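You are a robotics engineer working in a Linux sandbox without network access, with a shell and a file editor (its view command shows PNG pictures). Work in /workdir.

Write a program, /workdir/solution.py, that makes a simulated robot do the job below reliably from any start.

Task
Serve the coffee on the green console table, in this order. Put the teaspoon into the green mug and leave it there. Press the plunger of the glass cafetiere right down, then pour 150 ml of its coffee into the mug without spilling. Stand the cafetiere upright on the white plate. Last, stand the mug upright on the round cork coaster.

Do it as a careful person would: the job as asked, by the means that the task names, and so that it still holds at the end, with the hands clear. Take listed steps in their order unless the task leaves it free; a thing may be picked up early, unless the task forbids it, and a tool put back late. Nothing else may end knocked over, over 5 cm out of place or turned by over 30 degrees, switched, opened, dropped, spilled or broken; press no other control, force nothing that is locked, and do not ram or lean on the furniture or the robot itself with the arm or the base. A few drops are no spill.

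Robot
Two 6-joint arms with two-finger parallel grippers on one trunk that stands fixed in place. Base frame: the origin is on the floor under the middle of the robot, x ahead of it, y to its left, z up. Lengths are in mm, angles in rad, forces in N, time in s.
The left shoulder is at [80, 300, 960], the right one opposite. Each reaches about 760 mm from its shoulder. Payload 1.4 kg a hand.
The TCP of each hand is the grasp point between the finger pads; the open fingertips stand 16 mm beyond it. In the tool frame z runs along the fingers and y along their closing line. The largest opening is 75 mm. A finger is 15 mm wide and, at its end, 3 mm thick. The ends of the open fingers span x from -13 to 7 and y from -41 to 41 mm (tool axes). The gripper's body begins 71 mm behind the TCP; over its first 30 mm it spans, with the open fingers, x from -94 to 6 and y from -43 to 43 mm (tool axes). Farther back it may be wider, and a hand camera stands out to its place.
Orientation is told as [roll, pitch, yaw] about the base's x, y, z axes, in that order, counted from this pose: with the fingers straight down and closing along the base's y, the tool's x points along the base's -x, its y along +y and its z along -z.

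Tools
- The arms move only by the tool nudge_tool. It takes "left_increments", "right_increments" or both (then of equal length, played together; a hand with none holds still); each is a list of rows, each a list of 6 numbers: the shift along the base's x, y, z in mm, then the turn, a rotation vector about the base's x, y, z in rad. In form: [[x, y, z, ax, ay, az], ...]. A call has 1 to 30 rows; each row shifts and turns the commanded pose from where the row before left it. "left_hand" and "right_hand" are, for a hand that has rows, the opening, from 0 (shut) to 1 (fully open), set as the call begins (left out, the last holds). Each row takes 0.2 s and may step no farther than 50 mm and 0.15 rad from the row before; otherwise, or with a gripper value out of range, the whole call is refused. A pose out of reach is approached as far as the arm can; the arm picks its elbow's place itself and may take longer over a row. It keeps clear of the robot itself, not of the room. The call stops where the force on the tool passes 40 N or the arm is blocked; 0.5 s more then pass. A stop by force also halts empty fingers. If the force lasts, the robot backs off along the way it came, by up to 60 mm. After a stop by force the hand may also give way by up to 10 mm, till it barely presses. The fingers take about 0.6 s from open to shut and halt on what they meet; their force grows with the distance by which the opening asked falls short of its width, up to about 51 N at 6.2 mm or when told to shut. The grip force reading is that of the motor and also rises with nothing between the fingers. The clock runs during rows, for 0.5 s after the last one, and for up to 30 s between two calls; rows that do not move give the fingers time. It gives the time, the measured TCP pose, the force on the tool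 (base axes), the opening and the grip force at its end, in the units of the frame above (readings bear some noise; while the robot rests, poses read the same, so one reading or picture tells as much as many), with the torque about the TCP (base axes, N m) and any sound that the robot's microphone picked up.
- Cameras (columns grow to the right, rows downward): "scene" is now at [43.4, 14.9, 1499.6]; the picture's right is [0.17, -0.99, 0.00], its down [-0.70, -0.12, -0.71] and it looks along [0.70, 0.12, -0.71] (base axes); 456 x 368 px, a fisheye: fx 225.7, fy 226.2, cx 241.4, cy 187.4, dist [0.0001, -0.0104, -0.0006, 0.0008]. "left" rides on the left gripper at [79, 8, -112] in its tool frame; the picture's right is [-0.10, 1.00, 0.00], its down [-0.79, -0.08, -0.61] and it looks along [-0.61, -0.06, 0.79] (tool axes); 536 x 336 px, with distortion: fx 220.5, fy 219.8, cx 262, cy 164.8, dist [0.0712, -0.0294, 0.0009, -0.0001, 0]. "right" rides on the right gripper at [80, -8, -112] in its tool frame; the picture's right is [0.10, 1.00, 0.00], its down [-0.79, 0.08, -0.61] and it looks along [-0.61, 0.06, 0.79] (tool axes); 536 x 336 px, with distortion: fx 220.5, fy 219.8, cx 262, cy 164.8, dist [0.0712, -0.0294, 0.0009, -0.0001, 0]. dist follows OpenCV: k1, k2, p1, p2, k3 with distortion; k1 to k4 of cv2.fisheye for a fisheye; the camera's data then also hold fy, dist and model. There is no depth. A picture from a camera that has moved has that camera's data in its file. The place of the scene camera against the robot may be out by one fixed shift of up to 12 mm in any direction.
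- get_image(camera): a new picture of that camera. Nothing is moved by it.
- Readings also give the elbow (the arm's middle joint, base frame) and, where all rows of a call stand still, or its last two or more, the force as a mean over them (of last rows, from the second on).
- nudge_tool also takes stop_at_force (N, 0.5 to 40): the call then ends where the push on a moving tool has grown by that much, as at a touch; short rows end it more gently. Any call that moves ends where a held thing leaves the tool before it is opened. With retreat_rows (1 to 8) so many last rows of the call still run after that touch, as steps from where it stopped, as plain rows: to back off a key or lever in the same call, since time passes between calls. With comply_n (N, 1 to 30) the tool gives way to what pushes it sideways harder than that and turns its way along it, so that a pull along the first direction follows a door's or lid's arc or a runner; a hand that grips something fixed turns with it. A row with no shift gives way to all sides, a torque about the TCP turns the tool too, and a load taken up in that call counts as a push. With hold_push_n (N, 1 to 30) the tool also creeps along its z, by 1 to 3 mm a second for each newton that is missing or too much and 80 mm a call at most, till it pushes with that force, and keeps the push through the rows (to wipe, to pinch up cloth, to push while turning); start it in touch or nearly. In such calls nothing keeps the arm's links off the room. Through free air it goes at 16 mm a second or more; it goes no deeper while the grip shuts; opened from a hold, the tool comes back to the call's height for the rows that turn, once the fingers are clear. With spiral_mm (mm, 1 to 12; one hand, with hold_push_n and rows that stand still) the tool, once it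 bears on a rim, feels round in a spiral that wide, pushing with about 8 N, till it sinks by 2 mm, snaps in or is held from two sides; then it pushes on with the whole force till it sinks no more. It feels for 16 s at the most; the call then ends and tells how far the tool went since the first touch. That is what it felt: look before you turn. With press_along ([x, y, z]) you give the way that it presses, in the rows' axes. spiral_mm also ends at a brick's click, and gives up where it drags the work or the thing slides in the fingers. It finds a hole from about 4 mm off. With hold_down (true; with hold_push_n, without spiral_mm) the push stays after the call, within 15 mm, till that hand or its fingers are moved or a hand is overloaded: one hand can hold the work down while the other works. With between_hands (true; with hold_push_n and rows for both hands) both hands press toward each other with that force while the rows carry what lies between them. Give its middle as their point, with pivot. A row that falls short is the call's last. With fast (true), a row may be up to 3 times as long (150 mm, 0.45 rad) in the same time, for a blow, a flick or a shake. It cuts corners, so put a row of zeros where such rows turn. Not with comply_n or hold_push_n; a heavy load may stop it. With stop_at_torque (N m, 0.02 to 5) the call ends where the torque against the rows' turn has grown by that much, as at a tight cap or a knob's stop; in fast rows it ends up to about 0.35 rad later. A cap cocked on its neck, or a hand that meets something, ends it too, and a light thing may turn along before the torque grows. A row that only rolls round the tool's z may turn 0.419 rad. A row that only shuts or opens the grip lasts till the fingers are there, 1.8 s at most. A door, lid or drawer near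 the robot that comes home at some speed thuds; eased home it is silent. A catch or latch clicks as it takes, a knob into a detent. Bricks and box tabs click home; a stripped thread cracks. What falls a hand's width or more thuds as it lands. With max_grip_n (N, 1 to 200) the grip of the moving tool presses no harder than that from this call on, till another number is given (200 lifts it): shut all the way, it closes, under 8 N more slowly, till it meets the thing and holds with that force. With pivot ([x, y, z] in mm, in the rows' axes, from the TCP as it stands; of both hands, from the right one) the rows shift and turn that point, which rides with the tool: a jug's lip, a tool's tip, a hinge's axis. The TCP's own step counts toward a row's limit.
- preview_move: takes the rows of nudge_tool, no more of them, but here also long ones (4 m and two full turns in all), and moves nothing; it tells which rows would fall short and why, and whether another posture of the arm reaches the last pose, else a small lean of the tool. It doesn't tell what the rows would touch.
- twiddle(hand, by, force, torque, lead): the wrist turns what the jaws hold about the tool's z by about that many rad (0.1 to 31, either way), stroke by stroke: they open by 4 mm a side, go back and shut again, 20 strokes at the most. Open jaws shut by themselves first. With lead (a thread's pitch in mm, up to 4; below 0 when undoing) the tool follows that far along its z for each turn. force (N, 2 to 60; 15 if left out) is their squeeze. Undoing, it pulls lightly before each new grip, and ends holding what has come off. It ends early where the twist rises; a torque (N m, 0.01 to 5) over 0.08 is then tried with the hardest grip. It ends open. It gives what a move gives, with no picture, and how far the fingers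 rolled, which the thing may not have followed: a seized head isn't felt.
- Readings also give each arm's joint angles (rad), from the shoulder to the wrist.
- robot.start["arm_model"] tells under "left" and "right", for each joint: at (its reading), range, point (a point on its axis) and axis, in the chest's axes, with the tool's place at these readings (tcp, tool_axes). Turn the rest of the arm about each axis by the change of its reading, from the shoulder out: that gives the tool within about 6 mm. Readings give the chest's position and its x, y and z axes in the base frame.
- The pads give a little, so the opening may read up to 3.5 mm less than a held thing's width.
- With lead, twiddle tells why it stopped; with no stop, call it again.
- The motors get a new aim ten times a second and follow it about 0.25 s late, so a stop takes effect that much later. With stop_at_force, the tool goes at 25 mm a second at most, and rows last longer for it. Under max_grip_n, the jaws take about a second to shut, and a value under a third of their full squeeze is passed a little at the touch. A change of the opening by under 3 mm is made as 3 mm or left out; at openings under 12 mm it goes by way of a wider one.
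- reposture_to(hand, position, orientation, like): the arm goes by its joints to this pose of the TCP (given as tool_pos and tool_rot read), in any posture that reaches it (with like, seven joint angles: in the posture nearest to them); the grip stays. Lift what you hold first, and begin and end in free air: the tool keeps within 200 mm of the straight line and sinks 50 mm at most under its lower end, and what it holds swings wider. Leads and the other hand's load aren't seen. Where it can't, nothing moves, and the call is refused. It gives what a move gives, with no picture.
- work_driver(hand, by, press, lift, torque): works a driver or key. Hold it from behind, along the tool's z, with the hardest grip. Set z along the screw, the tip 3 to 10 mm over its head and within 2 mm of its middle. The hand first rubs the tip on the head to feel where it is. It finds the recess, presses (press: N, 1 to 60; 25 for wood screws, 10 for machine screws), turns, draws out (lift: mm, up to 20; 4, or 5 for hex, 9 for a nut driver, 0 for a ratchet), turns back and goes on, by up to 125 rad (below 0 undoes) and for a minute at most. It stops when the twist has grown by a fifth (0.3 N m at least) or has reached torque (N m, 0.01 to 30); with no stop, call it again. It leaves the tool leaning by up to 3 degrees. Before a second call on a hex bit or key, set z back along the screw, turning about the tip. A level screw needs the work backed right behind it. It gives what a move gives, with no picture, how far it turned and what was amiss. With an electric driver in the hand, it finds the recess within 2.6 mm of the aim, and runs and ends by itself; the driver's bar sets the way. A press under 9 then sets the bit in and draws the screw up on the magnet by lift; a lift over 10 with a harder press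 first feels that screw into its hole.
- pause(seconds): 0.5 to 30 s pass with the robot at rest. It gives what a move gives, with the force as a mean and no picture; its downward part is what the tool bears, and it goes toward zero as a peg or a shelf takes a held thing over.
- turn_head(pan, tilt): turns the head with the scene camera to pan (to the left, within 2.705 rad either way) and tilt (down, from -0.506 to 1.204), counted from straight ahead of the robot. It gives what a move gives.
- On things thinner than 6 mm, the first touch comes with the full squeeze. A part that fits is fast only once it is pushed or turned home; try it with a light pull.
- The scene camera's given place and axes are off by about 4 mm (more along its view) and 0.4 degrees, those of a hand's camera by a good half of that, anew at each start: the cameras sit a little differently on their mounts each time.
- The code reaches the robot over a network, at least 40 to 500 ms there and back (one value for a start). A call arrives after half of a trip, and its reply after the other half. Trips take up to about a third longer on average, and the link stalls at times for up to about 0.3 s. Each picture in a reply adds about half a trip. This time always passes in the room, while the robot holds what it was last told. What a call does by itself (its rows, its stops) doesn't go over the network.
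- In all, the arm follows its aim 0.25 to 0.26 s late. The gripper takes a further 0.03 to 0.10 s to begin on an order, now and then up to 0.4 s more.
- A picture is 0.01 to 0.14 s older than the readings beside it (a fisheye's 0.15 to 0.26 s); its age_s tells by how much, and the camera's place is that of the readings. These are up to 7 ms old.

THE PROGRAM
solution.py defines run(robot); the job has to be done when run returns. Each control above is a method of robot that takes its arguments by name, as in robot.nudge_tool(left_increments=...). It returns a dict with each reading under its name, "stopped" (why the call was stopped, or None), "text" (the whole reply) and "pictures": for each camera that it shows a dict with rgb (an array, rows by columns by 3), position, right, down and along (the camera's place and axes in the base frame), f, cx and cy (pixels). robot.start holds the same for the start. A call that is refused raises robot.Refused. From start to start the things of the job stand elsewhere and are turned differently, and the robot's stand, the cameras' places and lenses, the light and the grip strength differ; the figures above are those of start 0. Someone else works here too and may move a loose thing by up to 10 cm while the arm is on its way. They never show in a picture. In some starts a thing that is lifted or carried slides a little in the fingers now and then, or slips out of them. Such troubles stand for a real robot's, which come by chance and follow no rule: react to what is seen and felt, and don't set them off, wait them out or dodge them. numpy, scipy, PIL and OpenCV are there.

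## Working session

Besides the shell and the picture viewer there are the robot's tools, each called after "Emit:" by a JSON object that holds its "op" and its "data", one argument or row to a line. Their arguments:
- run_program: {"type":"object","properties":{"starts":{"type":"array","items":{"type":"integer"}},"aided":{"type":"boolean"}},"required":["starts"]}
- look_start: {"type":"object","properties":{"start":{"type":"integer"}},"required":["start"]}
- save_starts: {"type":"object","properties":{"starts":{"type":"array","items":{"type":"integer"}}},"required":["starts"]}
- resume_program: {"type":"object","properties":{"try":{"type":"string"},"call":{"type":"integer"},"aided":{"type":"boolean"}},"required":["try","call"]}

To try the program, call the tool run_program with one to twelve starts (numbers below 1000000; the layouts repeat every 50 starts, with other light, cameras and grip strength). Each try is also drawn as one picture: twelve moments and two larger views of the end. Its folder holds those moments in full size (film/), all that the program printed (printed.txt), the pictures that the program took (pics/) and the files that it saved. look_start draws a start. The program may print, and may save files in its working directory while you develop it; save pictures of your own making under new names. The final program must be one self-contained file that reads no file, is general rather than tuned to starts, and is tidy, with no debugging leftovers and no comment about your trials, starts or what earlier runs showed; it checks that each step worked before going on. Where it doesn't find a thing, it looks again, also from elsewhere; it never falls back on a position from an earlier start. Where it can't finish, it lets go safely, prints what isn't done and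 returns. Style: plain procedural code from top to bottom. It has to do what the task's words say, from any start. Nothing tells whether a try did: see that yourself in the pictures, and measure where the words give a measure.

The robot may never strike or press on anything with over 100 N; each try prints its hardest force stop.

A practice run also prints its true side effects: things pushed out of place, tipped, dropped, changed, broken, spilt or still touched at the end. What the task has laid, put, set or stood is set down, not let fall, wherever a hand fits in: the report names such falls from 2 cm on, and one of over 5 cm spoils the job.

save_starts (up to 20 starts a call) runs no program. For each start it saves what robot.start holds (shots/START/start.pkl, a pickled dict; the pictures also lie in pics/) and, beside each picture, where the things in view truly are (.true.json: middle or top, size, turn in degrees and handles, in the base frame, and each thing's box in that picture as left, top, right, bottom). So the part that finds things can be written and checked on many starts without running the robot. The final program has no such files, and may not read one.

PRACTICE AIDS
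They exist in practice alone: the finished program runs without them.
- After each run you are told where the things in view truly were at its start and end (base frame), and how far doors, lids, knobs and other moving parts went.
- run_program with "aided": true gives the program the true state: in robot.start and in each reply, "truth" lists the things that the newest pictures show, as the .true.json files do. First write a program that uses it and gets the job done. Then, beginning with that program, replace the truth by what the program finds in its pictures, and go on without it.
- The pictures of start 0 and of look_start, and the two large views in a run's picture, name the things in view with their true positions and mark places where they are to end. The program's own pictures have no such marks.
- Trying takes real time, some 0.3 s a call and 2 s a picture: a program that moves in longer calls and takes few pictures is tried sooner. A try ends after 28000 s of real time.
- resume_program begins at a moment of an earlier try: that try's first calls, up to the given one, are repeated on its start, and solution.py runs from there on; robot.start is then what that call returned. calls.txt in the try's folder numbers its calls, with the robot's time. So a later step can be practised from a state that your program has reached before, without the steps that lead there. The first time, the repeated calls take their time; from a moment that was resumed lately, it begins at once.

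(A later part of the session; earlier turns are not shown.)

```bash
cd /workdir && cat src/p3.py src/p4.py
```

```text
# ---------------------------------------------------------------- moving
# The joints are soft and read with an offset, so each command is the wanted pose plus leads for the offsets, the
# friction, the load, and a trim that is learnt from where the arm comes to rest.

NO_BALLS = np.zeros((0, 4))


def true_pose(s, hand):
    return tool_pose(hand, true_joints(s, hand))


def finger_gap(s, hand):
    return s.reading[hand + "_finger_gap"]


def follow(s, hand, poses, weights=None, **options):
    """Lead the tool through poses, bearing the given weight at each. Gives the reason if the arm was stopped."""
    arm, rows, anchor = s.arm[hand], [], true_joints(s, hand)
    for pose, weight in zip(poses, [arm.weight] * len(poses) if weights is None else weights):
        q = joints_for(hand, pose)
        moves = np.abs(q - anchor) > 0.12 * DEG
        arm.way, anchor = np.where(moves, np.sign(q - anchor), arm.way), np.where(moves, q, anchor)
        lead = sag(hand, q, weight, arm.centre)
        q = q - s.x[SLOT[hand]] + arm.trim + lead + (FRICTION + LOAD_FRICTION * np.abs(lead)) * arm.way
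        for command in line(arm.command, tool_pose(hand, np.clip(q, JOINT_LOW - LEEWAY, JOINT_HIGH + LEEWAY)), 49, 0.149):
            rows.append(np.r_[command[0] - arm.command[0], turn_between(arm.command[1], command[1])].tolist())
            arm.command = command
        arm.goal, arm.weight = pose, weight
    for first in range(0, len(rows), 30):
        s.reading = s.robot.nudge_tool(**{hand + "_increments": rows[first:first + 30]}, **options)
        if s.reading["stopped"]:
            arm.command, arm.goal = read_pose(s.reading, hand), true_pose(s, hand)
            arm.trim, arm.way = np.zeros(6), np.zeros(6)
            return s.reading["stopped"]
    return None


def slide(s, hand, goal, step=20.0, turn=0.1, **options):
    """Move the tool straight to a pose."""
    return follow(s, hand, line(s.arm[hand].goal, goal, step, turn), **options)


def pose_error(s, hand):
    """How far the tool is from its goal: mm, with a degree counting as two."""
    now, goal = true_pose(s, hand), s.arm[hand].goal
    return max(length(now[0] - goal[0]), 2 * length(turn_between(now[1], goal[1])) / DEG)


def learn_trim(s, hand):
    """Learn from where the tool has come to rest, free of contact: first its load's weight, then the trim."""
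    arm, q = s.arm[hand], true_joints(s, hand)
    miss = joints_for(hand, arm.goal) - q
    miss -= np.where(miss * arm.way < 0, np.clip(miss, -FRICTION, FRICTION), 0)     # turning back mends this much
    if arm.weight > 0:
        per_newton = sag(hand, q, 1.0, arm.centre) * np.sqrt(STIFFNESS)
        extra = np.clip(0.8 * per_newton @ (miss * np.sqrt(STIFFNESS)) / (per_newton @ per_newton), -1.5, 1.5)
        arm.weight, miss = arm.weight + extra, miss - sag(hand, q, extra, arm.centre)
    arm.trim = arm.trim + 0.7 * np.clip(miss, -0.05, 0.05)


def settle(s, hand, tolerance=2.5, tries=3):
    """Trim the command until the tool, free of contact, rests at its goal."""
    arm = s.arm[hand]
    for _ in range(tries):
        if pose_error(s, hand) < tolerance:
            break
        learn_trim(s, hand)
        follow(s, hand, [arm.goal])


def set_fingers(s, hand, gap):
    """Open the fingers to a gap in mm, or shut them with 0, and give the gap that they reach."""
    s.reading = s.robot.nudge_tool(**{hand + "_increments": [[0.0] * 6] * 3, hand + "_hand": gap / 75.0})
    return finger_gap(s, hand)


def cylinders(name, spot, knob=KNOB_UP):
    """Upright cylinders (x, y, radius, top, bottom) that cover a thing standing at a spot (x, y, yaw)."""
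    parts = {"mug": [(0, 43, 100, 0), (55, 10, 92, 22), (74, 10, 88, 30)], "plate": [(0, 100, 20, 0)],
             "pot": [(0, 52, 192, 0), (0, 58, 20, 0), (0, 13, knob + 12, 0), (62, 9, 144, 24), (78, 9, 144, 30),
                     (93, 9, 142, 34)], "coaster": [(0, 50, 6, 0)], "spoon": []}[name]
    return [(*(spot[:2] + out * toward(spot[2])[:2]), radius, TABLE + top, TABLE + bottom)
            for out, radius, top, bottom in parts]


def obstacles(s, ignore=(), spots=None):
    """Cylinders for the robot's trunk and the things; some of these may be taken to stand at other spots."""
    found = [(0.0, 0.0, 110.0, 1600.0, 0.0)]
    for name in sorted(s.known - set(ignore) - {s.held}):
        spot = (spots or {}).get(name, s.x[SLOT[name]])
        found += cylinders(name, spot, s.knob)
        if name == "mug" and s.lean is not None:
            found.append((*(spot[:2] + 40 * toward(spot[2] + s.lean)[:2]), 20.0, TABLE + 140, TABLE + 90))
    return np.array(found)


def room_beside(name, spot, lift, solids):
    """The least gap between a thing, lifted so far at a spot, and the solids that it does not pass over."""
    own = np.array(cylinders(name, spot))[:, None]
    gaps = length(own[..., :2] - solids[:, :2]) - own[..., 2] - solids[:, 2]
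    return np.min(np.where(own[..., 4] + lift > solids[:, 3] + 3, 500, gaps))


def room_around(balls, solids):
    """The least distance from balls to upright cylinders."""
    sideways = length(balls[:, None, :2] - solids[:, :2]) - solids[:, 2]
    above = balls[:, None, 2] - solids[:, 3]
    distance = np.hypot(np.maximum(sideways, 0), np.maximum(above, 0)) + np.minimum(np.maximum(sideways, above), 0)
    return np.min(distance - balls[:, 3:])


def room_between(a, b):
    return np.min(length(a[:, None, :3] - b[:, :3]) - a[:, 3:] - b[:, 3])


def other_hand(hand):
    return "right" if hand == "left" else "left"


def balls_now(s, hand):
    return arm_balls(hand, true_joints(s, hand), finger_gap(s, hand))


def clearance(hand, q, solids, other, gap, carried=NO_BALLS):
    """The least room between an arm, with what it carries, and the table, the solids and the other arm."""
    tcp, tool = tool_pose(hand, q)
    balls = np.vstack([arm_balls(hand, q, gap), np.c_[tcp + carried[:, :3] @ tool.T, carried[:, 3]]])
    over_table = balls[(balls[:, 0] + balls[:, 3] > 300) & (balls[:, 3] > 10)]      # the fingertips may touch it
    return min(room_around(balls, solids), room_between(balls, other),
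               np.min(over_table[:, 2] - over_table[:, 3] - TABLE, initial=500))


def travel(s, hand, goal, gap=None):
    """Go to a pose through free air, by way of raised and drawn-in poses where the direct way is not clear."""
    solids, other, carried = obstacles(s), balls_now(s, other_hand(hand)), s.arm[hand].balls
    width, s.arm[hand].trim = max(finger_gap(s, hand), gap or 0), np.zeros(6)

    def stopovers(pose):
        inward = unit((shoulder(hand) - pose[0]) * [1, 1, 0])
        found = [joints_for(hand, shifted(pose, back * inward + rise * UP))
                 for back, rise in ((0, 0), (0, 60), (60, 30), (50, 130), (130, 60), (130, 180), (220, 120))]
        return found[:1] + [q for q in found[1:] if joint_margin(q) > 0]

    def between(a, b):
        change = np.abs(b - a)
        n = int(max(1, np.ceil(max(change[:3].sum() / 0.09, change[3:].sum() / 0.14))))
        return [a + (b - a) * t for t in np.arange(1, n + 1) / n]

    starts, ends = stopovers(true_pose(s, hand)), stopovers(goal)
    at_ends = [clearance(hand, q[0], solids, other, width, carried) for q in (starts, ends)]
    best = (-np.inf, [])
    for a, b in sorted(product(range(len(starts)), range(len(ends))), key=sum):
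        way = between(starts[0], starts[a]) * (a > 0) + between(starts[a], ends[b]) + between(ends[b], ends[0]) * (b > 0)
        steps = np.arange(1, len(way) + 1)
        wanted = np.minimum(45, np.minimum(at_ends[0] - 4 + 6 * steps, at_ends[1] - 4 + 6 * (len(way) - steps)))
        spare = min(clearance(hand, q, solids, other, width, carried) - room for q, room in zip(way, wanted))
        if spare > best[0]:
            best = (spare, way)
        if spare > -3:
            break
    opening = {} if gap is None else {hand + "_hand": gap / 75.0}
    return follow(s, hand, [tool_pose(hand, q) for q in best[1]], **opening)


def rest_pose(hand):
    """Out of the scene camera's way, with the hand's camera facing the table."""
    return np.array([310.0, 410.0 * SIDE[hand], 1100.0]), aim(-25 * DEG * SIDE[hand], 38 * DEG)


def peering_pose(hand):
    """Another place from which the hand's camera sees the table."""
    return np.array([320.0, 270.0 * SIDE[hand], 1170.0]), aim(-12 * DEG * SIDE[hand], 40 * DEG)


RESTING_ARM = {hand: arm_balls(hand, joints_for(hand, rest_pose(hand)), 0) for hand in SIDE}


# ---------------------------------------------------------------- looking

PLATE_FLOOR = 6.0


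def take(s, camera):
    return make_view(s, camera, s.robot.get_image(camera=camera)["pictures"][camera])


def standing(s):
    return sorted(s.known - {s.held})


def floor_at(s, spot):
    """The height of what a thing would stand on at a spot."""
    return TABLE + sum(top for name, radius, top in (("plate", 60, PLATE_FLOOR), ("coaster", 40, 6.0))
                       if name in s.known and length(spot[:2] - s.x[SLOT[name]][:2]) < radius)


def frame_at(s, spot, lift=0.0):
    return np.r_[spot[:2], floor_at(s, spot) + lift], spin(UP * spot[2])


def thing_pose(s, name):
    return place(s, name), spin(UP * yaw(s, name))


def locate(s, views, name):
    """Search the whole table for a thing."""
    s.known.discard(name)
    spot = search(s, views, name, (540, 0), (220, 540))
    if support(s, views, name, spot) > ENOUGH_SUPPORT[name]:
        s.x[SLOT[name]], s.base[name] = spot, floor_at(s, spot) if name in BODY else TABLE
        s.known.add(name)
        forget(s, name)


def has_gone(s, views, name, share):
    """Whether these views show a thing's place, but only this share of the contrast that it had there before."""
    found = np.hstack([contrasts(s, view, name, outline(s, name), s.x[None, SLOT[name]]) for view in views])[0]
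    before = np.hstack([s.seen[view.name, name] for view in views])
    shown = np.isfinite(found + before)
    return before[shown].sum() > 0.2 * np.nansum(s.seen["scene", name]) and found[shown].sum() < share * before[shown].sum()


def at_rest(s, hand):
    return length(true_pose(s, hand)[0] - rest_pose(hand)[0]) < 40


def rest(s, hand):
    if not at_rest(s, hand):
        travel(s, hand, rest_pose(hand), gap=0)


def survey(s):
    """With both hands out of the way, find the things that have been handled, have gone or are not known yet."""
    wanted = [name for name in THINGS if name != "spoon" or (s.lean is None and s.held != "spoon")]
    for pan in (0.0, 0.25, -0.25):
        for hand in SIDE:
            if pan > 0:
                travel(s, hand, peering_pose(hand))
            else:
                rest(s, hand)
        if pan != s.pan:
            s.reading, s.pan = s.robot.turn_head(pan=pan, tilt=0.8), pan
        s.views = views = [take(s, camera) for camera in ("scene", "left", "right")]
        s.known -= s.handled
        s.known -= {name for name in s.known if pan == 0 and has_gone(s, views, name, 0.7)}
        s.handled, lost = set(), [name for name in wanted if name not in s.known]
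        for name in lost:
            if name in ("mug", "plate", "coaster"):     # plain to see, so they can first set the cameras right
                locate(s, views[:1], name)
        for view in views:
            refine(s, view, standing(s))
        for name in lost:
            if name in ("mug", "pot", "spoon") or name not in s.known:
                locate(s, views, name)
        for view in views:
            refine(s, view, standing(s))
        for view, name in product(views, s.known):
            s.seen[view.name, name] = contrasts(s, view, name, outline(s, name), s.x[None, SLOT[name]])[0]
        if s.known.issuperset(wanted):
            break
    for hand in SIDE:
        rest(s, hand)
    return s.known.issuperset(wanted)


def undisturbed(s):
    """Whether the cameras that have not moved since the survey still show the things where they were."""
    views = [take(s, camera) for camera in ["scene"] + [hand for hand in SIDE if at_rest(s, hand)]]
    return not any(has_gone(s, views, name, 0.4) for name in standing(s))


def measure(s, view, name):
    """Set the estimate by a close picture of a thing. False if that does not show it where it was."""
    before = s.x, s.cov
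    refine(s, view, standing(s))
    if support(s, [view], name, s.x[SLOT[name]]) > ENOUGH_SUPPORT[name]:
        return True
    s.x, s.cov = before
    s.handled.add(name)
    return False


def bare_table(s, middle, radius):
    """Whether the last survey showed bare wood round a place, as far as the things let it be seen."""
    camera = camera_pose(s.views[0], s.x)
    points = np.r_[middle[:2], TABLE] + np.vstack([r * radius * toward(np.arange(12) * np.pi / 6) for r in (0.5, 1.0)])
    wood = sample(s.views[0], WOOD, project(s.views[0], camera, points))
    return np.mean(np.nan_to_num(wood) + hidden_by_others(s, None, points, camera[0]) > 0.5) > 0.85


def ease(hand, poses, solids, gap, room=15.0, load=(0.0, UP), other=None):
    """1 if the arm takes all these poses with joint range and room to spare, falling to 0 where either runs out."""
    joints = [joints_for(hand, pose) for pose in poses]
    spare = min(joint_margin(q) for q in joints) / 0.2
    if spare > 0 and load[0]:
        spare = min(spare, 0.5 + min(joint_margin(q + sag(hand, q, *load)) for q in joints) / 0.1)
    if spare <= 0:
        return spare
    other = RESTING_ARM[other_hand(hand)] if other is None else other
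    return min(1.0, spare, min(clearance(hand, q, solids, other, gap) for q in joints) / room)


def close_in(s, hand, name, grip, standoffs, gap):
    """Come up to a grip (in the thing's frame), measuring the thing from each standoff (a shift of that grip)."""
    for i, shift in enumerate(standoffs):
        pose = compose(thing_pose(s, name), shifted(grip, shift))
        stopped = slide(s, hand, pose, 15) if i else travel(s, hand, pose, gap)
        if stopped or not undisturbed(s) or not measure(s, take(s, hand), name):
            return False
    return True


def let_go(s, hand, gap, retreat):
    """Open the fingers and draw the hand back by a shift in the tool's axes."""
    arm = s.arm[hand]
    s.handled |= {s.held} - {None}
    s.held, arm.balls = None, NO_BALLS
    follow(s, hand, [arm.goal], [0.0])
    set_fingers(s, hand, gap)
    slide(s, hand, shifted(arm.goal, arm.goal[1] @ retreat), 15)


# ---------------------------------------------------------------- the spoon

SPOON_GAP = 26.0
SPOON_TIP = np.array([22.0, 0.0, 9.0])
SPOON_RETREAT = np.array([-15.0, 0.0, -70.0])


def spoon_grips(either_way):
    """(awkwardness, grip) for pinching the stem; for the mug, the bowl has to be on the camera's side."""
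    for flip, slant, lean in product((0, 1) if either_way else (0,), range(-40, 41, 10), range(-24, 25, 6)):
        axes = spin(EX * lean * DEG) @ spin(EY * slant * DEG) @ spin(EX * np.pi) @ spin(UP * np.pi * flip)
        pinch = (-86 + 0.8 * abs(lean)) * EX + 5 * abs(np.sin(slant * DEG)) * UP        # the stem arches up to the bowl
        yield (slant / 45) ** 2 + (lean / 16) ** 2, (pinch - axes @ [1, 0, 16], axes)


def spoon_standoff(grip):
    return 30 * grip[1][:, 0] - 35 * grip[1][:, 2] + 15 * UP


def spoon_picks(s, either_way):
    """The (cost, hand, grip) that can take the spoon, the handiest first."""
    solids, frame, found = obstacles(s), thing_pose(s, "spoon"), []
    for hand, (awkwardness, grip) in product(SIDE, spoon_grips(either_way)):
        poses = [compose(frame, shifted(grip, shift)) for shift in (0 * UP, spoon_standoff(grip))]
        spare = ease(hand, poses, solids, SPOON_GAP)
        if spare > 0.15:
            found.append((awkwardness + 1 - spare, hand, grip))
    return sorted(found, key=lambda pick: pick[0])


def spoon_dip(s, hand, grip):
    """(cost, pose, lean): the tool pose that holds the spoon in the mug, bowl down and leaning away from the robot."""
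    mug, (tip, axis) = place(s, "mug"), (grip[1].T @ (SPOON_TIP - grip[0]), grip[1][0])
    solids, rim, best = obstacles(s, ["mug"]), np.array(cylinders("mug", s.x[SLOT["mug"]])), (np.inf, None, None)
    natural = bearing(mug - shoulder(hand))
    for heading, pitch, roll in product(range(-45, 46, 15), range(-8, 57, 8), range(-30, 31, 10)):
        axes = aim(natural + heading * DEG, pitch * DEG, roll * DEG)
        tilt, lean = np.arccos(-(axes @ axis)[2]), bearing(-axes @ axis)
        cost = (lean / (50 * DEG)) ** 2 + (tilt / DEG - 18) ** 2 / 60 + (heading / 70) ** 2
        if not 10 * DEG < tilt < 24 * DEG or cost > best[0]:
            continue
        tcp, balls = mug - 10 * toward(lean) + 12 * UP - axes @ tip, hand_balls(SPOON_GAP)
        lift = max(0, 3 - room_around(np.c_[tcp + balls[:, :3] @ axes.T, balls[:, 3]], rim))
        pose = (tcp + lift * UP, axes)
        spare = ease(hand, [pose, shifted(pose, 115 * UP)], solids, SPOON_GAP)
        cost += (lift / 8) ** 2 + 2 * (1 - spare)
        if spare > 0.15 and lift < 12 and cost < best[0]:
            best = (cost, pose, lean)
    return best


def better_spoon_spot(s, hand, grip):
    """A spot where this grip can lay the spoon down, and where the left hand could take it best for the mug."""
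    solids, now, best = obstacles(s), s.x[SLOT["spoon"]], (np.inf, None)
    upright_grip = min(spoon_grips(False), key=lambda entry: entry[0])[1]
    for x, y in product(range(380, 560, 25), range(-100, 330, 35)):
        for angle in np.arange(-180, 180, 20) * DEG:
            frame = (np.array([x, y, TABLE]), spin(UP * angle))
            outlook = min(0.2, joint_margin(joints_for("left", compose(frame, shifted(upright_grip, 40 * UP)))))
            cost = length(frame[0][:2] - now[:2]) / 300 + abs(wrap(angle - now[2])) / 4 - 8 * outlook
            if cost > best[0]:
                continue
            along = frame[0] + np.outer([10, -30, -70, -110], frame[1][:, 0])
            poses = [compose(frame, shifted(grip, shift)) for shift in (0 * UP, spoon_standoff(grip))]
            if (ease(hand, poses, solids, SPOON_GAP) > 0.15 and room_around(np.c_[along, [45] * 4], solids) > 0
                    and all(bare_table(s, point, 25) for point in along)):
                best = (cost, frame)
    return best[1]


def holds_spoon(s, hand):
    if finger_gap(s, hand) > 0.5:
        return True
    let_go(s, hand, SPOON_GAP, SPOON_RETREAT)
    return False


def pick_spoon(s, hand, grip):
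    """Pinch the stem with the fingertips on the table and lift it a little."""
    if not close_in(s, hand, "spoon", grip, [spoon_standoff(grip)], SPOON_GAP):
        return False
    pose = compose(thing_pose(s, "spoon"), grip)
    slide(s, hand, shifted(pose, 16 * UP), 15)
    settle(s, hand)
    slide(s, hand, shifted(pose, -10 * UP), 5)
    set_fingers(s, hand, 0)
    slide(s, hand, shifted(pose, 25 * UP), 10)
    s.known.discard("spoon")
    along = np.outer([-110, -50, -25, 0], EX) + 7 * UP
    s.held, s.arm[hand].balls = "spoon", np.c_[(along - grip[0]) @ grip[1], [8, 10, 10, 22]]
    return holds_spoon(s, hand)


def lay_spoon(s, hand, grip, frame):
    pose = compose(frame, grip)
    travel(s, hand, shifted(pose, 30 * UP))
    slide(s, hand, shifted(pose, -3 * UP), 8)
    let_go(s, hand, SPOON_GAP, -50 * UP)


def relay_spoon(s):
    """Lay the spoon down again where it is easier to take."""
    for _, hand, grip in spoon_picks(s, True)[:4]:
        frame = better_spoon_spot(s, hand, grip)
        if frame is not None:
            if pick_spoon(s, hand, grip):
                lay_spoon(s, hand, grip, frame)
            return


def dip_spoon(s, hand, grip):
    """Stand the spoon that the hand holds in the mug. False if the mug is not where it was."""
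    _, pose, lean = spoon_dip(s, hand, grip)
    if pose is None:
        return False
    travel(s, hand, shifted(pose, 115 * UP))
    if not undisturbed(s):
        return False
    if holds_spoon(s, hand):
        slide(s, hand, pose, 12)
        settle(s, hand, 4)
        s.lean = lean - yaw(s, "mug")
        let_go(s, hand, SPOON_GAP, SPOON_RETREAT)
    return True


def spoon_into_mug(s):
    """One attempt at standing the spoon in the mug, or at laying it so that the next attempt can."""
    plans = [(cost + spoon_dip(s, hand, grip)[0], hand, grip) for cost, hand, grip in spoon_picks(s, False)[:8]]
    cost, hand, grip = min(plans, key=lambda plan: plan[0], default=(np.inf, None, None))
    if cost == np.inf:
        relay_spoon(s)
        return False
    origin = thing_pose(s, "spoon")
    if not pick_spoon(s, hand, grip):
        return False
    if not (dip_spoon(s, hand, grip) or survey(s) and dip_spoon(s, hand, grip)):
        lay_spoon(s, hand, grip, origin)
    s.handled.discard("spoon")
    rest(s, hand)
    travel(s, "left", peeping_pose(s), 0)
    take(s, "left")
    return s.lean is not None
```

```bash
cd /workdir && cat src/p5.py src/p6.py src/p9.py
```

```text
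# ---------------------------------------------------------------- the plunger

KNOB_GAP = 52.0
KNOB_RETREAT = np.array([0.0, 0.0, -70.0])
POT_GAP = 41.0
POT_GRIP = (np.array([95.0, 11.0, 72.0]), aim(90 * DEG, 18 * DEG))      # from the side, one finger inside the handle
POT_STANDOFFS = [np.array([0.0, -95.0, 20.0]), np.array([0.0, -45.0, 4.0])]
POT_LOAD = (8.7, (np.array([3.0, 0.0, 75.0]) - POT_GRIP[0]) @ POT_GRIP[1])


def knob_pose(s, height, heading, pitch):
    """The tool on the knob. Fingers that point upward to reach it come level as it sinks toward the lid."""
    return place(s, "pot") + (height + 2) * UP, aim(heading, max(pitch, (2 - 0.2 * (height - KNOB_DOWN)) * DEG))


def knob_ease(s, hand, heading, pitch, pot_yaw):
    """How easily the hand comes up to the knob this way and takes it down, with the cafetiere turned so."""
    middle = place(s, "pot")[:2]
    solids = np.vstack([obstacles(s, ["pot"]), cylinders("pot", np.r_[middle, pot_yaw])[3:], [*middle, 50, TABLE + 182, 0]])
    poses = [knob_pose(s, height, heading, pitch) for height in np.unique(np.linspace(s.knob, KNOB_DOWN, 3))]
    return ease(hand, poses + [shifted(poses[0], poses[0][1] @ KNOB_RETREAT)], solids, KNOB_GAP)


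def knob_ways(s):
    """For each hand and pitch, a run of headings from which it might take the knob."""
    for hand, pitch in product(SIDE, np.array([16, 8, 24, 0, -10, -22]) * DEG):
        if pitch >= 0 or s.knob > KNOB_DOWN:
            yield hand, pitch, bearing(place(s, "pot") - shoulder(hand)) + np.arange(-70, 71, 10) * DEG


def knob_height(s, views):
    heights = np.arange(KNOB_DOWN - 4, KNOB_UP + 5, 2.0)
    return heights[np.argmax([scores(s, views, "pot", knob_outline(h), s.x[None, SLOT["pot"]])[0] for h in heights])]


def take_knob(s, hand, heading, pitch):
    grip = compose(inverse(thing_pose(s, "pot")), knob_pose(s, s.knob, heading, pitch))
    if not close_in(s, hand, "pot", grip, [grip[1] @ KNOB_RETREAT], KNOB_GAP):
        return False
    slide(s, hand, knob_pose(s, s.knob, heading, pitch), 15)
    settle(s, hand)
    if 17 < set_fingers(s, hand, 0) < 30:
        return True
    s.handled.add("pot")
    let_go(s, hand, KNOB_GAP, KNOB_RETREAT)
    return False


def push_home(s, hand, heading, pitch):
    """Take the knob down, pushing harder step by step till it sinks no more. Gives how far it went."""
    arm, top = s.arm[hand], true_pose(s, hand)[0][2]
    poses = [knob_pose(s, height, heading, pitch) for height in np.linspace(s.knob, KNOB_DOWN, 21)[1:]]
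    arm.centre, bottom = np.zeros(3), poses[-1]
    follow(s, hand, poses, -np.minimum(np.arange(len(poses)) + 1.0, 3.0))
    for push in np.arange(5.0, 24.0, 2.0):
        height = true_pose(s, hand)[0][2]
        stopped = follow(s, hand, [bottom] * 5, [0.5 - push] + [-push] * 4)
        now = true_pose(s, hand)[0][2]
        if stopped or (height - now < 1.5 and now < bottom[0][2] + 8):
            break
    sunk = top - true_pose(s, hand)[0][2]
    follow(s, hand, [bottom] * 2, [arm.weight / 2, 0.0])
    return sunk


def press_plunger(s):
    """One attempt at pressing the plunger right down."""
    plans = [(knob_ease(s, hand, heading, pitch, yaw(s, "pot")) - 0.2 * abs(heading - headings.mean()), hand, heading, pitch)
             for hand, pitch, headings in knob_ways(s) for heading in headings]
    _, hand, heading, pitch = max(plans, key=lambda plan: plan[0])
    if not take_knob(s, hand, heading, pitch):
        return False
    s.knob = max(KNOB_DOWN, s.knob - push_home(s, hand, heading, pitch))
    let_go(s, hand, KNOB_GAP, KNOB_RETREAT)
    s.knob = knob_height(s, [take(s, hand)])
    if s.knob < KNOB_DOWN + 6:
        s.knob = KNOB_DOWN
    s.handled.add("pot")
    return s.knob == KNOB_DOWN


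def pot_grip_ease(s, pot_yaw, spots=None):
    """How easily the right hand could take the cafetiere by its handle and lift it, were it turned so."""
    frame, solids = (place(s, "pot"), spin(UP * pot_yaw)), obstacles(s, ["pot"], spots)
    poses = [compose(frame, shifted(POT_GRIP, shift)) for shift in POT_STANDOFFS + [0 * UP]]
    spare = min(ease("right", poses, solids, POT_GAP, 10), ease("right", [shifted(poses[-1], 25 * UP)], solids, 12, 10, POT_LOAD))
    return min(spare, room_beside("pot", np.r_[frame[0][:2], pot_yaw], 0, solids) / 10)


def best_twist(s, spots=None):
    """(cost, angle): by how much the cafetiere should be turned on the spot so that its handle can be taken."""
    now, middle, solids, best = yaw(s, "pot"), place(s, "pot"), obstacles(s, ["pot"], spots), (np.inf, 0.0)
    spare = pot_grip_ease(s, now, spots)
    if spare > 0.5 and abs(wrap(now + 95 * DEG)) < 55 * DEG:
        return 1 - spare, 0.0
    for goal, sense in product(np.arange(-140, -49, 10) * DEG, (1, -1)):
        angle, spare = sense * ((sense * (goal - now)) % (2 * np.pi)), pot_grip_ease(s, goal, spots)
        cost = 0.5 + abs(angle) / 4 + 2 * (1 - spare) + (goal + 95 * DEG) ** 2
        if spare > 0.1 and cost < best[0]:
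            swept = now + np.linspace(0, angle, 2 + int(abs(angle) / 0.2))[1:]
            room = min(room_beside("pot", np.r_[middle[:2], a], 0, solids) for a in swept)
            if room > 8:
                best = min(best, (cost + (middle[0] > 620 and np.cos(swept).max() > 0.9), angle))
    return best


def twist_pot(s, angle):
    """Turn the cafetiere on the spot by its pressed knob, in one stroke toward this angle."""
    best = (-np.inf, None)
    for hand, pitch, headings in knob_ways(s):
        headings = headings[::int(np.sign(angle))]
        for i, first in enumerate(headings[:-1]):
            spare = 1.0
            for heading in headings[i:i + 9]:
                stroke = np.clip(heading - first, -abs(angle), abs(angle))
                spare = min(spare, knob_ease(s, hand, first + stroke, pitch, yaw(s, "pot") + stroke))
                if spare < 0.3:
                    break
                merit = abs(stroke) + 0.4 * spare - 0.1 * abs(first + stroke / 2 - headings.mean())
                if merit > best[0] and stroke:
                    best = (merit, (hand, pitch, first, stroke))
                if abs(stroke) >= abs(angle):
                    break
    if best[1] is None or not take_knob(s, best[1][0], best[1][2], best[1][1]):
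        return False
    hand, pitch, first, stroke = best[1]
    slide(s, hand, knob_pose(s, KNOB_DOWN - 2, first + stroke, pitch), turn=0.07)
    s.x[SLOT["pot"]][2] += stroke
    let_go(s, hand, KNOB_GAP, KNOB_RETREAT)
    s.handled.add("pot")
    return True


# ---------------------------------------------------------------- carrying

MUG_GAP = 36.0
MUG_RETREAT = np.array([-15.0, 0.0, -65.0])
POT_RETREAT = np.array([0.0, -95.0, 12.0]) @ POT_GRIP[1]
HELD_GAP = {"mug": (2.0, 12.0), "pot": (7.0, 17.0)}
DROOP = {"mug": 0.5, "pot": 0.045}      # how far a thing tips in the fingers, in rad per N m


def carrying_grip(name, grip, load):
    """A grip as it is once the thing's weight has tipped it in the fingers."""
    torque = load[0] * np.cross(UP, grip[1] @ load[1]) / 1000
    return grip[0], spin(-DROOP[name] * torque) @ grip[1]


def low_way(s, hand, name, grip, start, end, lift):
    """(room, frames) for the best way to take a held thing from spot to spot, just above the table."""
    solids, other, best = obstacles(s, [name]), balls_now(s, other_hand(hand)), (-np.inf, None)
    end = np.r_[end[:2], start[2] + wrap(end[2] - start[2])]
    aside = np.cross(UP, unit((end - start) * [1, 1, 0]))
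    for offset, share in product((0, 40, -40, 90, -90, 150, -150), (0.5, 0.2, 0.8)):
        via = start + share * (end - start) + offset * aside
        if offset and (via[0] > max(start[0], end[0]) + 20 or not bare_table(s, via, 35)):
            continue
        spots = resample(np.array([start, via, end]) * [1, 1, 150], 13) / [1, 1, 150]
        frames = [(np.r_[spot[:2], TABLE + lift], spin(UP * spot[2])) for spot in spots]
        rooms = np.array([min(room_beside(name, spot, lift - 10, solids),
                              25 * ease(hand, [compose(frame, grip)], solids, 12, 25, other=other))
                          for spot, frame in zip(spots, frames)])
        room = np.min(rooms - np.minimum(20, np.minimum(rooms[0], rooms[-1])))
        if room > best[0]:
            best = (room, frames[1:])
        if room > -2:
            break
    return best[1]


def haul(s, hand, poses, weights=None):
    """Lead a held thing through poses. False if the arm was stopped or the fingers have lost it."""
    stopped = follow(s, hand, poses, weights)
    return not stopped and HELD_GAP[s.held][0] < finger_gap(s, hand) < HELD_GAP[s.held][1]


def lifting(s, hand, name, grip, load, lift):
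    """The poses and weights that take up a gripped thing, and its grip after that."""
    s.held, s.arm[hand].centre, held = name, load[1], carrying_grip(name, grip, load)
    raised = compose((np.r_[place(s, name)[:2], TABLE + lift], thing_pose(s, name)[1]), held)
    poses = [between_poses(s.arm[hand].goal, raised, t) for t in (0.1, 0.25, 0.45, 0.7, 1.0)]
    return poses, [load[0] * share for share in (0.25, 0.5, 0.75, 1.0, 1.0)], held


def hover(s, hand, name, held):
    """Put a held thing's estimate where the hand has it, upright."""
    origin, axes = compose(true_pose(s, hand), inverse(held))
    s.x[SLOT[name]], s.base[name] = np.r_[origin[:2], bearing(axes[:, 0])], origin[2]


def set_down(s, hand, grip, held, spot):
    """Lower a held thing onto a spot and let that take its weight over."""
    arm, frame = s.arm[hand], frame_at(s, spot)
    down, standing_pose = line(arm.goal, compose(frame, held), 7), compose(frame, grip)
    shares = np.array([0.2, 0.4, 0.6, 0.8, 1.0, 1.0])
    poses = down + [between_poses(down[-1], standing_pose, t) for t in shares]
    follow(s, hand, poses, [arm.weight] * len(down) + list(arm.weight * (1 - shares)))
    s.x[SLOT[s.held]], s.base[s.held] = spot, frame[0][2]


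def mug_grips(s):
    """(cost, grip) for the pinches on the mug's rim with which the left hand can take it."""
    frame, solids, found = thing_pose(s, "mug"), obstacles(s, ["mug"]), []
    natural = bearing(frame[0] - shoulder("left")) - yaw(s, "mug")
    for offset, side, pitch in product(np.arange(-60, 61, 15) * DEG, (1, -1), np.array([48, 35, 60, 24]) * DEG):
        where = natural + offset + side * np.pi / 2
        grip = 40.5 * toward(where) + 92 * UP, aim(natural + offset, pitch)
        behind = wrap(np.array([0.0, s.lean]) - where) * side       # the fingers come in from this side
        crowded = np.max(ramp(np.abs(behind - 10 * DEG), 75 * DEG, 45 * DEG))
        poses = [compose(frame, shifted(grip, shift)) for shift in (0 * UP, grip[1] @ MUG_RETREAT)]
        spare = ease("left", poses, solids, MUG_GAP)
        if spare > 0.15 and crowded < 1:
            found.append((2 * crowded + 1 - spare + (offset / 2) ** 2 + abs(pitch - 48 * DEG), grip))
    return sorted(found, key=lambda entry: entry[0])


def mug_load(s, grip):
    return 3.4 + 0.0098 * s.poured, (np.array([3.0, 0.0, 45.0]) - grip[0]) @ grip[1]


def mug_move_ease(s, grip, spot):
    """How easily the left hand could stand the mug at a spot with this grip."""
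    frame, solids = frame_at(s, spot), obstacles(s, ["mug", "coaster"])
    poses = [compose(frame, shifted(grip, shift)) for shift in (0 * UP, grip[1] @ MUG_RETREAT)]
    return min(ease("left", poses, solids, MUG_GAP), room_beside("mug", spot, 0, solids) / 15)


def move_mug(s, grip, spot, target=None):
    """Carry the mug to a spot, or to the middle of a target as that is last seen."""
    if not close_in(s, "left", "mug", grip, [grip[1] @ MUG_RETREAT + 15 * UP], MUG_GAP):
        return
    slide(s, "left", compose(thing_pose(s, "mug"), shifted(grip, -25 * grip[1][:, 2])), 15)
    settle(s, "left", 3.5)
    slide(s, "left", compose(thing_pose(s, "mug"), grip), 9)
    set_fingers(s, "left", 0)
    start = s.x[SLOT["mug"]].copy()
    poses, weights, held = lifting(s, "left", "mug", grip, mug_load(s, grip), 20)
    if haul(s, "left", poses, weights):
        settle(s, "left", 5, 1)
        if haul(s, "left", [compose(frame, held) for frame in low_way(s, "left", "mug", held, start, spot, 20)]):
            settle(s, "left", 3)
            hover(s, "left", "mug", held)
            take(s, "scene"), take(s, "left"), take(s, "right")
            set_down(s, "left", grip, held, spot)
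    let_go(s, "left", MUG_GAP, MUG_RETREAT)


def mug_onto_coaster(s):
    """One attempt at standing the mug on the coaster, unless it stands there."""
    middle = place(s, "coaster")
    if length(middle[:2] - place(s, "mug")[:2]) < 12:
        return True
    plans = []
    for (cost, grip), turn in product(mug_grips(s), np.arange(-90, 91, 15) * DEG):
        spot = np.r_[middle[:2], yaw(s, "mug") + turn]
        plans.append((cost + 4 * (1 - mug_move_ease(s, grip, spot)) + 0.1 * abs(turn), grip, spot))
    if plans:
        move_mug(s, *min(plans, key=lambda plan: plan[0])[1:], "coaster")
    return False


# ---------------------------------------------------------------- pouring

LIP = np.array([-46.0, 0.0, 167.0])
WANTED_ML = 150.0
FIRST_TILT = 45 * DEG
MUG_FLOOR, MUG_BORE = 8.0, 38.8


def pouring_frame(mug, side, tilt):
    """The cafetiere's frame when it is tilted so far toward the mug from this side (the bearing of its handle)."""
    axes = spin(UP * side) @ spin(-EY * tilt)
    out, height = 20 + 57 * ramp(tilt, FIRST_TILT, 0), max(26 + 167 * np.cos(tilt), 112 + 45 * np.cos(tilt))
    return mug + out * toward(side) + height * UP - axes @ LIP, axes


def give(hand, pose, load):
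    """By how many mm the command must lead a pose to bear a load."""
    q = joints_for(hand, pose)
    return length(tool_pose(hand, q + sag(hand, q, *load))[0] - pose[0])


def best_pour(s, spot):
    """(cost, side) of the best way to pour into the mug, were it standing at this spot."""
    mug, best = np.r_[spot[:2], TABLE], (np.inf, None)
    solids = obstacles(s, ["pot", "mug"])
    for side in np.arange(-125, -64, 10) * DEG:
        frames = [pouring_frame(mug, side, tilt) for tilt in (0, FIRST_TILT, 88 * DEG)]
        poses = [compose(frame, POT_GRIP) for frame in frames]
        crowded = np.max(ramp(np.abs(wrap(spot[2] + np.array([0.0, s.lean]) - side)), 85 * DEG, 50 * DEG))
        cost = 2 * crowded + (side + 95 * DEG) ** 2 + 3 * ramp(give("right", poses[1], POT_LOAD), 58, 74)
        if crowded < 1 and cost < best[0]:
            spare = ease("right", poses, solids, 12, 20, POT_LOAD)
            spare = min(spare, room_beside("pot", np.r_[frames[0][0][:2], side], 10, solids) / 15)
            if spare > 0.2:
                best = min(best, (cost + 2 * (1 - spare), side))
    return best


def place_mug(s):
    """See to it that the mug stands where it can be filled and lets the cafetiere be taken. True if it did before."""
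    now = s.x[SLOT["mug"]]
    cost_of_staying = best_pour(s, now)[0] + best_twist(s)[0]
    if cost_of_staying < 2.5:
        return True
    grips, solids, spots = mug_grips(s)[:16], obstacles(s, ["mug"]), []
    for x, y in product(range(400, 601, 25), range(-60, 221, 28)):
        if bare_table(s, np.array([x, y]), 62):
            for turn in np.arange(-90, 91, 30) * DEG:
                spot = np.array([x, y, now[2] + turn])
                room = room_beside("mug", spot, 0, solids)
                if room > 15:
                    spots.append((best_pour(s, spot)[0] + length(spot[:2] - now[:2]) / 200 + 0.2 * abs(turn)
                                  + ramp(room, 45, 15), spot))
    best = (np.inf, None, None)
    for cost, spot in sorted(spots, key=lambda entry: entry[0])[:80]:
        if cost < best[0] - 0.5:
            cost_of_move, grip = min(((own + 4 * (1 - mug_move_ease(s, grip, spot)), grip) for own, grip in grips),
                                     key=lambda entry: entry[0], default=(np.inf, None))
            if cost_of_move < 4 and cost + cost_of_move < best[0]:
                best = min(best, (cost + cost_of_move + best_twist(s, {"mug": spot})[0], grip, spot), key=lambda e: e[0])
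    if best[0] + 0.5 >= cost_of_staying:
        return cost_of_staying < np.inf
    move_mug(s, *best[1:])
    return False


def peeping_pose(s, other=None):
    """A pose in which the left hand, rolled on its side, has its camera look into the mug."""
    mug, solids, best = place(s, "mug"), obstacles(s), (-np.inf, None)
    for sight, out, pitch in product(np.arange(-60, 21, 10) * DEG, (125, 145, 170), np.array([36, 24, 12]) * DEG):
        axes = aim(sight - 26 * DEG, pitch, -np.pi / 2)
        pose = mug - out * toward(sight) + (65 + 1.6 * out) * UP - axes @ s.mount["left"][0], axes
        merit = 3 * ease("left", [pose], solids, 0, 30, other=other) - abs(sight + 20 * DEG) - out / 100 + 2 * pitch
        if merit > best[0]:
            best = (merit, pose)
    return best[1]


def shows_in_mug(points, eye):
    """Whether points in or over the mug (from its origin) can be seen past its wall."""
    at_rim = points + (eye - points) * np.maximum(100 - points[..., 2:], 0) / (eye[2] - points[..., 2:])
    return (points[..., 2] > 100) | (length(at_rim[..., :2]) < 38)


def coffee_level(s, view):
    """The height at which the mug's far inner wall turns from dark to pale, or that of its floor."""
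    camera, mug = camera_pose(view, s.x), place(s, "mug")
    heights = np.arange(MUG_FLOOR - 4, 85, 0.5)[:, None]
    spokes = toward(bearing(mug - camera[0]) + np.linspace(-45, 45, 31) * DEG)
    points = MUG_BORE * spokes + heights[..., None] * UP
    light = np.where(shows_in_mug(points, camera[0] - mug), sample(view, LIGHT, project(view, camera, mug + points)), np.nan)
    rises = np.ma.masked_invalid(light[12:] - light[:-12])
    rise = np.where(rises.count(1) > 10, np.ma.median(rises, 1).filled(0), 0)
    if rise.max() < 0.3:
        return MUG_FLOOR
    near = np.maximum(rise - 0.7 * rise.max(), 0) * (np.abs(np.arange(len(rise)) - np.argmax(rise)) < 10)
    return near @ heights[6:-6, 0] / near.sum()


def coffee_in_mug(s):
    """How many ml the left hand's camera sees in the mug; None if it does not see the mug."""
    view = take(s, "left")
    if not measure(s, view, "mug"):
        return None
    level = coffee_level(s, view)
    return np.pi * MUG_BORE ** 2 * (level - MUG_FLOOR) / 1000


def face_handle(s):
    """Turn the cafetiere till the right hand can take its handle. True if it could before."""
    cost, angle = best_twist(s)
    if angle:
        twist_pot(s, angle)
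    return cost < np.inf and not angle


def take_pot(s):
    if not close_in(s, "right", "pot", POT_GRIP, POT_STANDOFFS, POT_GAP):
        return False
    settle(s, "right")
    slide(s, "right", compose(thing_pose(s, "pot"), POT_GRIP), 9)
    settle(s, "right", 4, 1)
    if HELD_GAP["pot"][0] < set_fingers(s, "right", 0) < HELD_GAP["pot"][1]:
        return True
    s.handled.add("pot")
    let_go(s, "right", POT_GAP, POT_RETREAT)
    return False


def pouring_balls(s, side):
    """Balls that cover the right arm and the cafetiere all through a pour."""
    balls = []
    for tilt in np.array([0, 25, 50, 85]) * DEG:
        frame = pouring_frame(place(s, "mug"), side, tilt)
        balls += [arm_balls("right", joints_for("right", compose(frame, POT_GRIP)), 12),
                  np.c_[frame[0] + np.outer([150, KNOB_DOWN], frame[1][:, 2]), [62, 14]]]
    return np.vstack(balls)


def fill_mug(s, held, side):
    """Tilt the cafetiere on in small steps, watching the level, till the mug has its coffee. Gives the last tilt."""
    arm, tilt = s.arm["right"], FIRST_TILT
    while tilt < 92 * DEG:
        poured = coffee_in_mug(s)
        if poured is None:
            break
        arm.weight -= 0.0098 * (poured - s.poured)
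        gain, s.poured = poured - s.poured, poured
        missing = WANTED_ML - poured
        if missing < 2 + 0.5 * gain:
            break
        tilt += np.clip((missing - 1.0 * gain) / 30, 0.0, 2.5) * DEG
        if pose_error(s, "right") > 8:
            learn_trim(s, "right")
        if not haul(s, "right", [compose(pouring_frame(place(s, "mug"), side, tilt), held)] * 2):
            break
    return tilt


def plate_spot(s):
    """The spot on the plate at which the right arm holds the cafetiere most easily."""
    solids, plans = obstacles(s, ["pot"]), []
    for angle in np.arange(-160, -39, 10) * DEG:
        spot = np.r_[place(s, "plate")[:2], angle]
        poses = [compose(frame_at(s, spot, lift), shifted(POT_GRIP, shift))
                 for lift, shift in ((30, 0 * UP), (0, 0 * UP), (0, POT_GRIP[1] @ POT_RETREAT))]
        spare = min(ease("right", poses[:1], solids, 12, 10, POT_LOAD), ease("right", poses, solids, POT_GAP, 10))
        plans.append((2 * spare - give("right", poses[0], POT_LOAD) / 30, spot))
    return max(plans, key=lambda plan: plan[0])[1]


def stand_pot_on_plate(s, held, start, poses=(), weights=()):
    """After the given poses, take the cafetiere from a spot to the plate and stand it there."""
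    spot = plate_spot(s)
    way = [compose(frame, held) for frame in low_way(s, "right", "pot", held, start, spot, 36)]
    weights = list(weights) or [s.arm["right"].weight] * len(poses)
    if haul(s, "right", list(poses) + way, weights + weights[-1:] * len(way)):
        settle(s, "right", 3)
        hover(s, "right", "pot", held)
        take(s, "scene"), take(s, "left"), take(s, "right")
        set_down(s, "right", POT_GRIP, held, spot)
    let_go(s, "right", POT_GAP, POT_RETREAT)


def pour_coffee(s):
    """One attempt at the pour or at what it needs first; the cafetiere goes on to the plate in the same grip."""
    if not (place_mug(s) and face_handle(s)):
        return False
    side = best_pour(s, s.x[SLOT["mug"]])[1]
    if not take_pot(s):
        return False
    travel(s, "left", peeping_pose(s, pouring_balls(s, side)), 0)
    poured = coffee_in_mug(s)
    if poured is None:
        let_go(s, "right", POT_GAP, POT_RETREAT)
        return False
    s.poured = poured
    load = POT_LOAD[0] - 0.0098 * poured, POT_LOAD[1]
    start, upright = s.x[SLOT["pot"]].copy(), np.r_[pouring_frame(place(s, "mug"), side, 0)[0][:2], side]
    poses, weights, held = lifting(s, "right", "pot", POT_GRIP, load, 26)
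    frames = low_way(s, "right", "pot", held, start, upright, 26)
    frames += [pouring_frame(place(s, "mug"), side, tilt) for tilt in np.linspace(0, FIRST_TILT, 10)[1:]]
    if not haul(s, "right", poses + [compose(frame, held) for frame in frames], weights + [load[0]] * len(frames)):
        let_go(s, "right", POT_GAP, POT_RETREAT)
        return False
    settle(s, "right", 4, 2)
    tilt = fill_mug(s, held, side)
    back = [pouring_frame(place(s, "mug"), side, t) for t in np.linspace(tilt, FIRST_TILT, 6)[1:]]
    haul(s, "right", [compose(frame, held) for frame in back])
    s.poured = coffee_in_mug(s) or s.poured
    settle(s, "right", 4, 2)
    back = [shifted(pouring_frame(place(s, "mug"), side, t), 10 * UP) for t in np.linspace(FIRST_TILT, 0, 9)[1:]]
    stand_pot_on_plate(s, held, upright, [compose(frame, held) for frame in back])
    return s.poured > WANTED_ML - 10


def pot_onto_plate(s):
    """One attempt at standing the cafetiere on the plate, unless it stands there."""
    if length(place(s, "plate")[:2] - place(s, "pot")[:2]) < 18:
        return True
    if face_handle(s) and take_pot(s):
        start = s.x[SLOT["pot"]].copy()
        poses, weights, held = lifting(s, "right", "pot", POT_GRIP, (POT_LOAD[0] - 0.0098 * s.poured, POT_LOAD[1]), 36)
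        stand_pot_on_plate(s, held, start, poses, weights)
    return False


# ---------------------------------------------------------------- the job

def begin(robot):
    """The program's state, with both hands raised from the table."""
    start = robot.start
    s = SimpleNamespace(robot=robot, reading=start, x=np.zeros(len(SPREAD)), cov=np.diag(SPREAD ** 2), known=set(),
                        handled=set(), held=None, seen={}, base=dict.fromkeys(THINGS, TABLE), knob=KNOB_UP, lean=None,
                        poured=0.0, pan=None, views=[], last_view={}, mount={}, arm={})
    for hand in SIDE:
        pose = read_pose(start, hand)
        s.mount[hand] = compose(inverse(pose), camera_as_read(start["pictures"][hand]))
        s.arm[hand] = SimpleNamespace(command=pose, goal=pose, trim=np.zeros(6), way=np.zeros(6), weight=0.0,
                                      centre=np.zeros(3), balls=NO_BALLS)
    for hand in SIDE:
        x, y, z = s.arm[hand].goal[0]
        slide(s, hand, (np.array([x - 15, y, max(z, TABLE + 108)]), aim(0, 72 * DEG)), 30)
    return s


def run(robot):
    s = begin(robot)
    steps = [(spoon_into_mug, "the teaspoon is not in the mug"), (press_plunger, "the plunger is not pressed down"),
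             (pour_coffee, "the 150 ml are not poured"), (pot_onto_plate, "the cafetiere is not on the plate"),
             (mug_onto_coaster, "the mug is not on the coaster")]
    for i, (attempt, _) in enumerate(steps):
        if not any(survey(s) and attempt(s) for _ in range(12)):
            print("Not done: " + "; ".join(undone for _, undone in steps[i:]) + ".")
            break
    for hand in SIDE:
        rest(s, hand)
```

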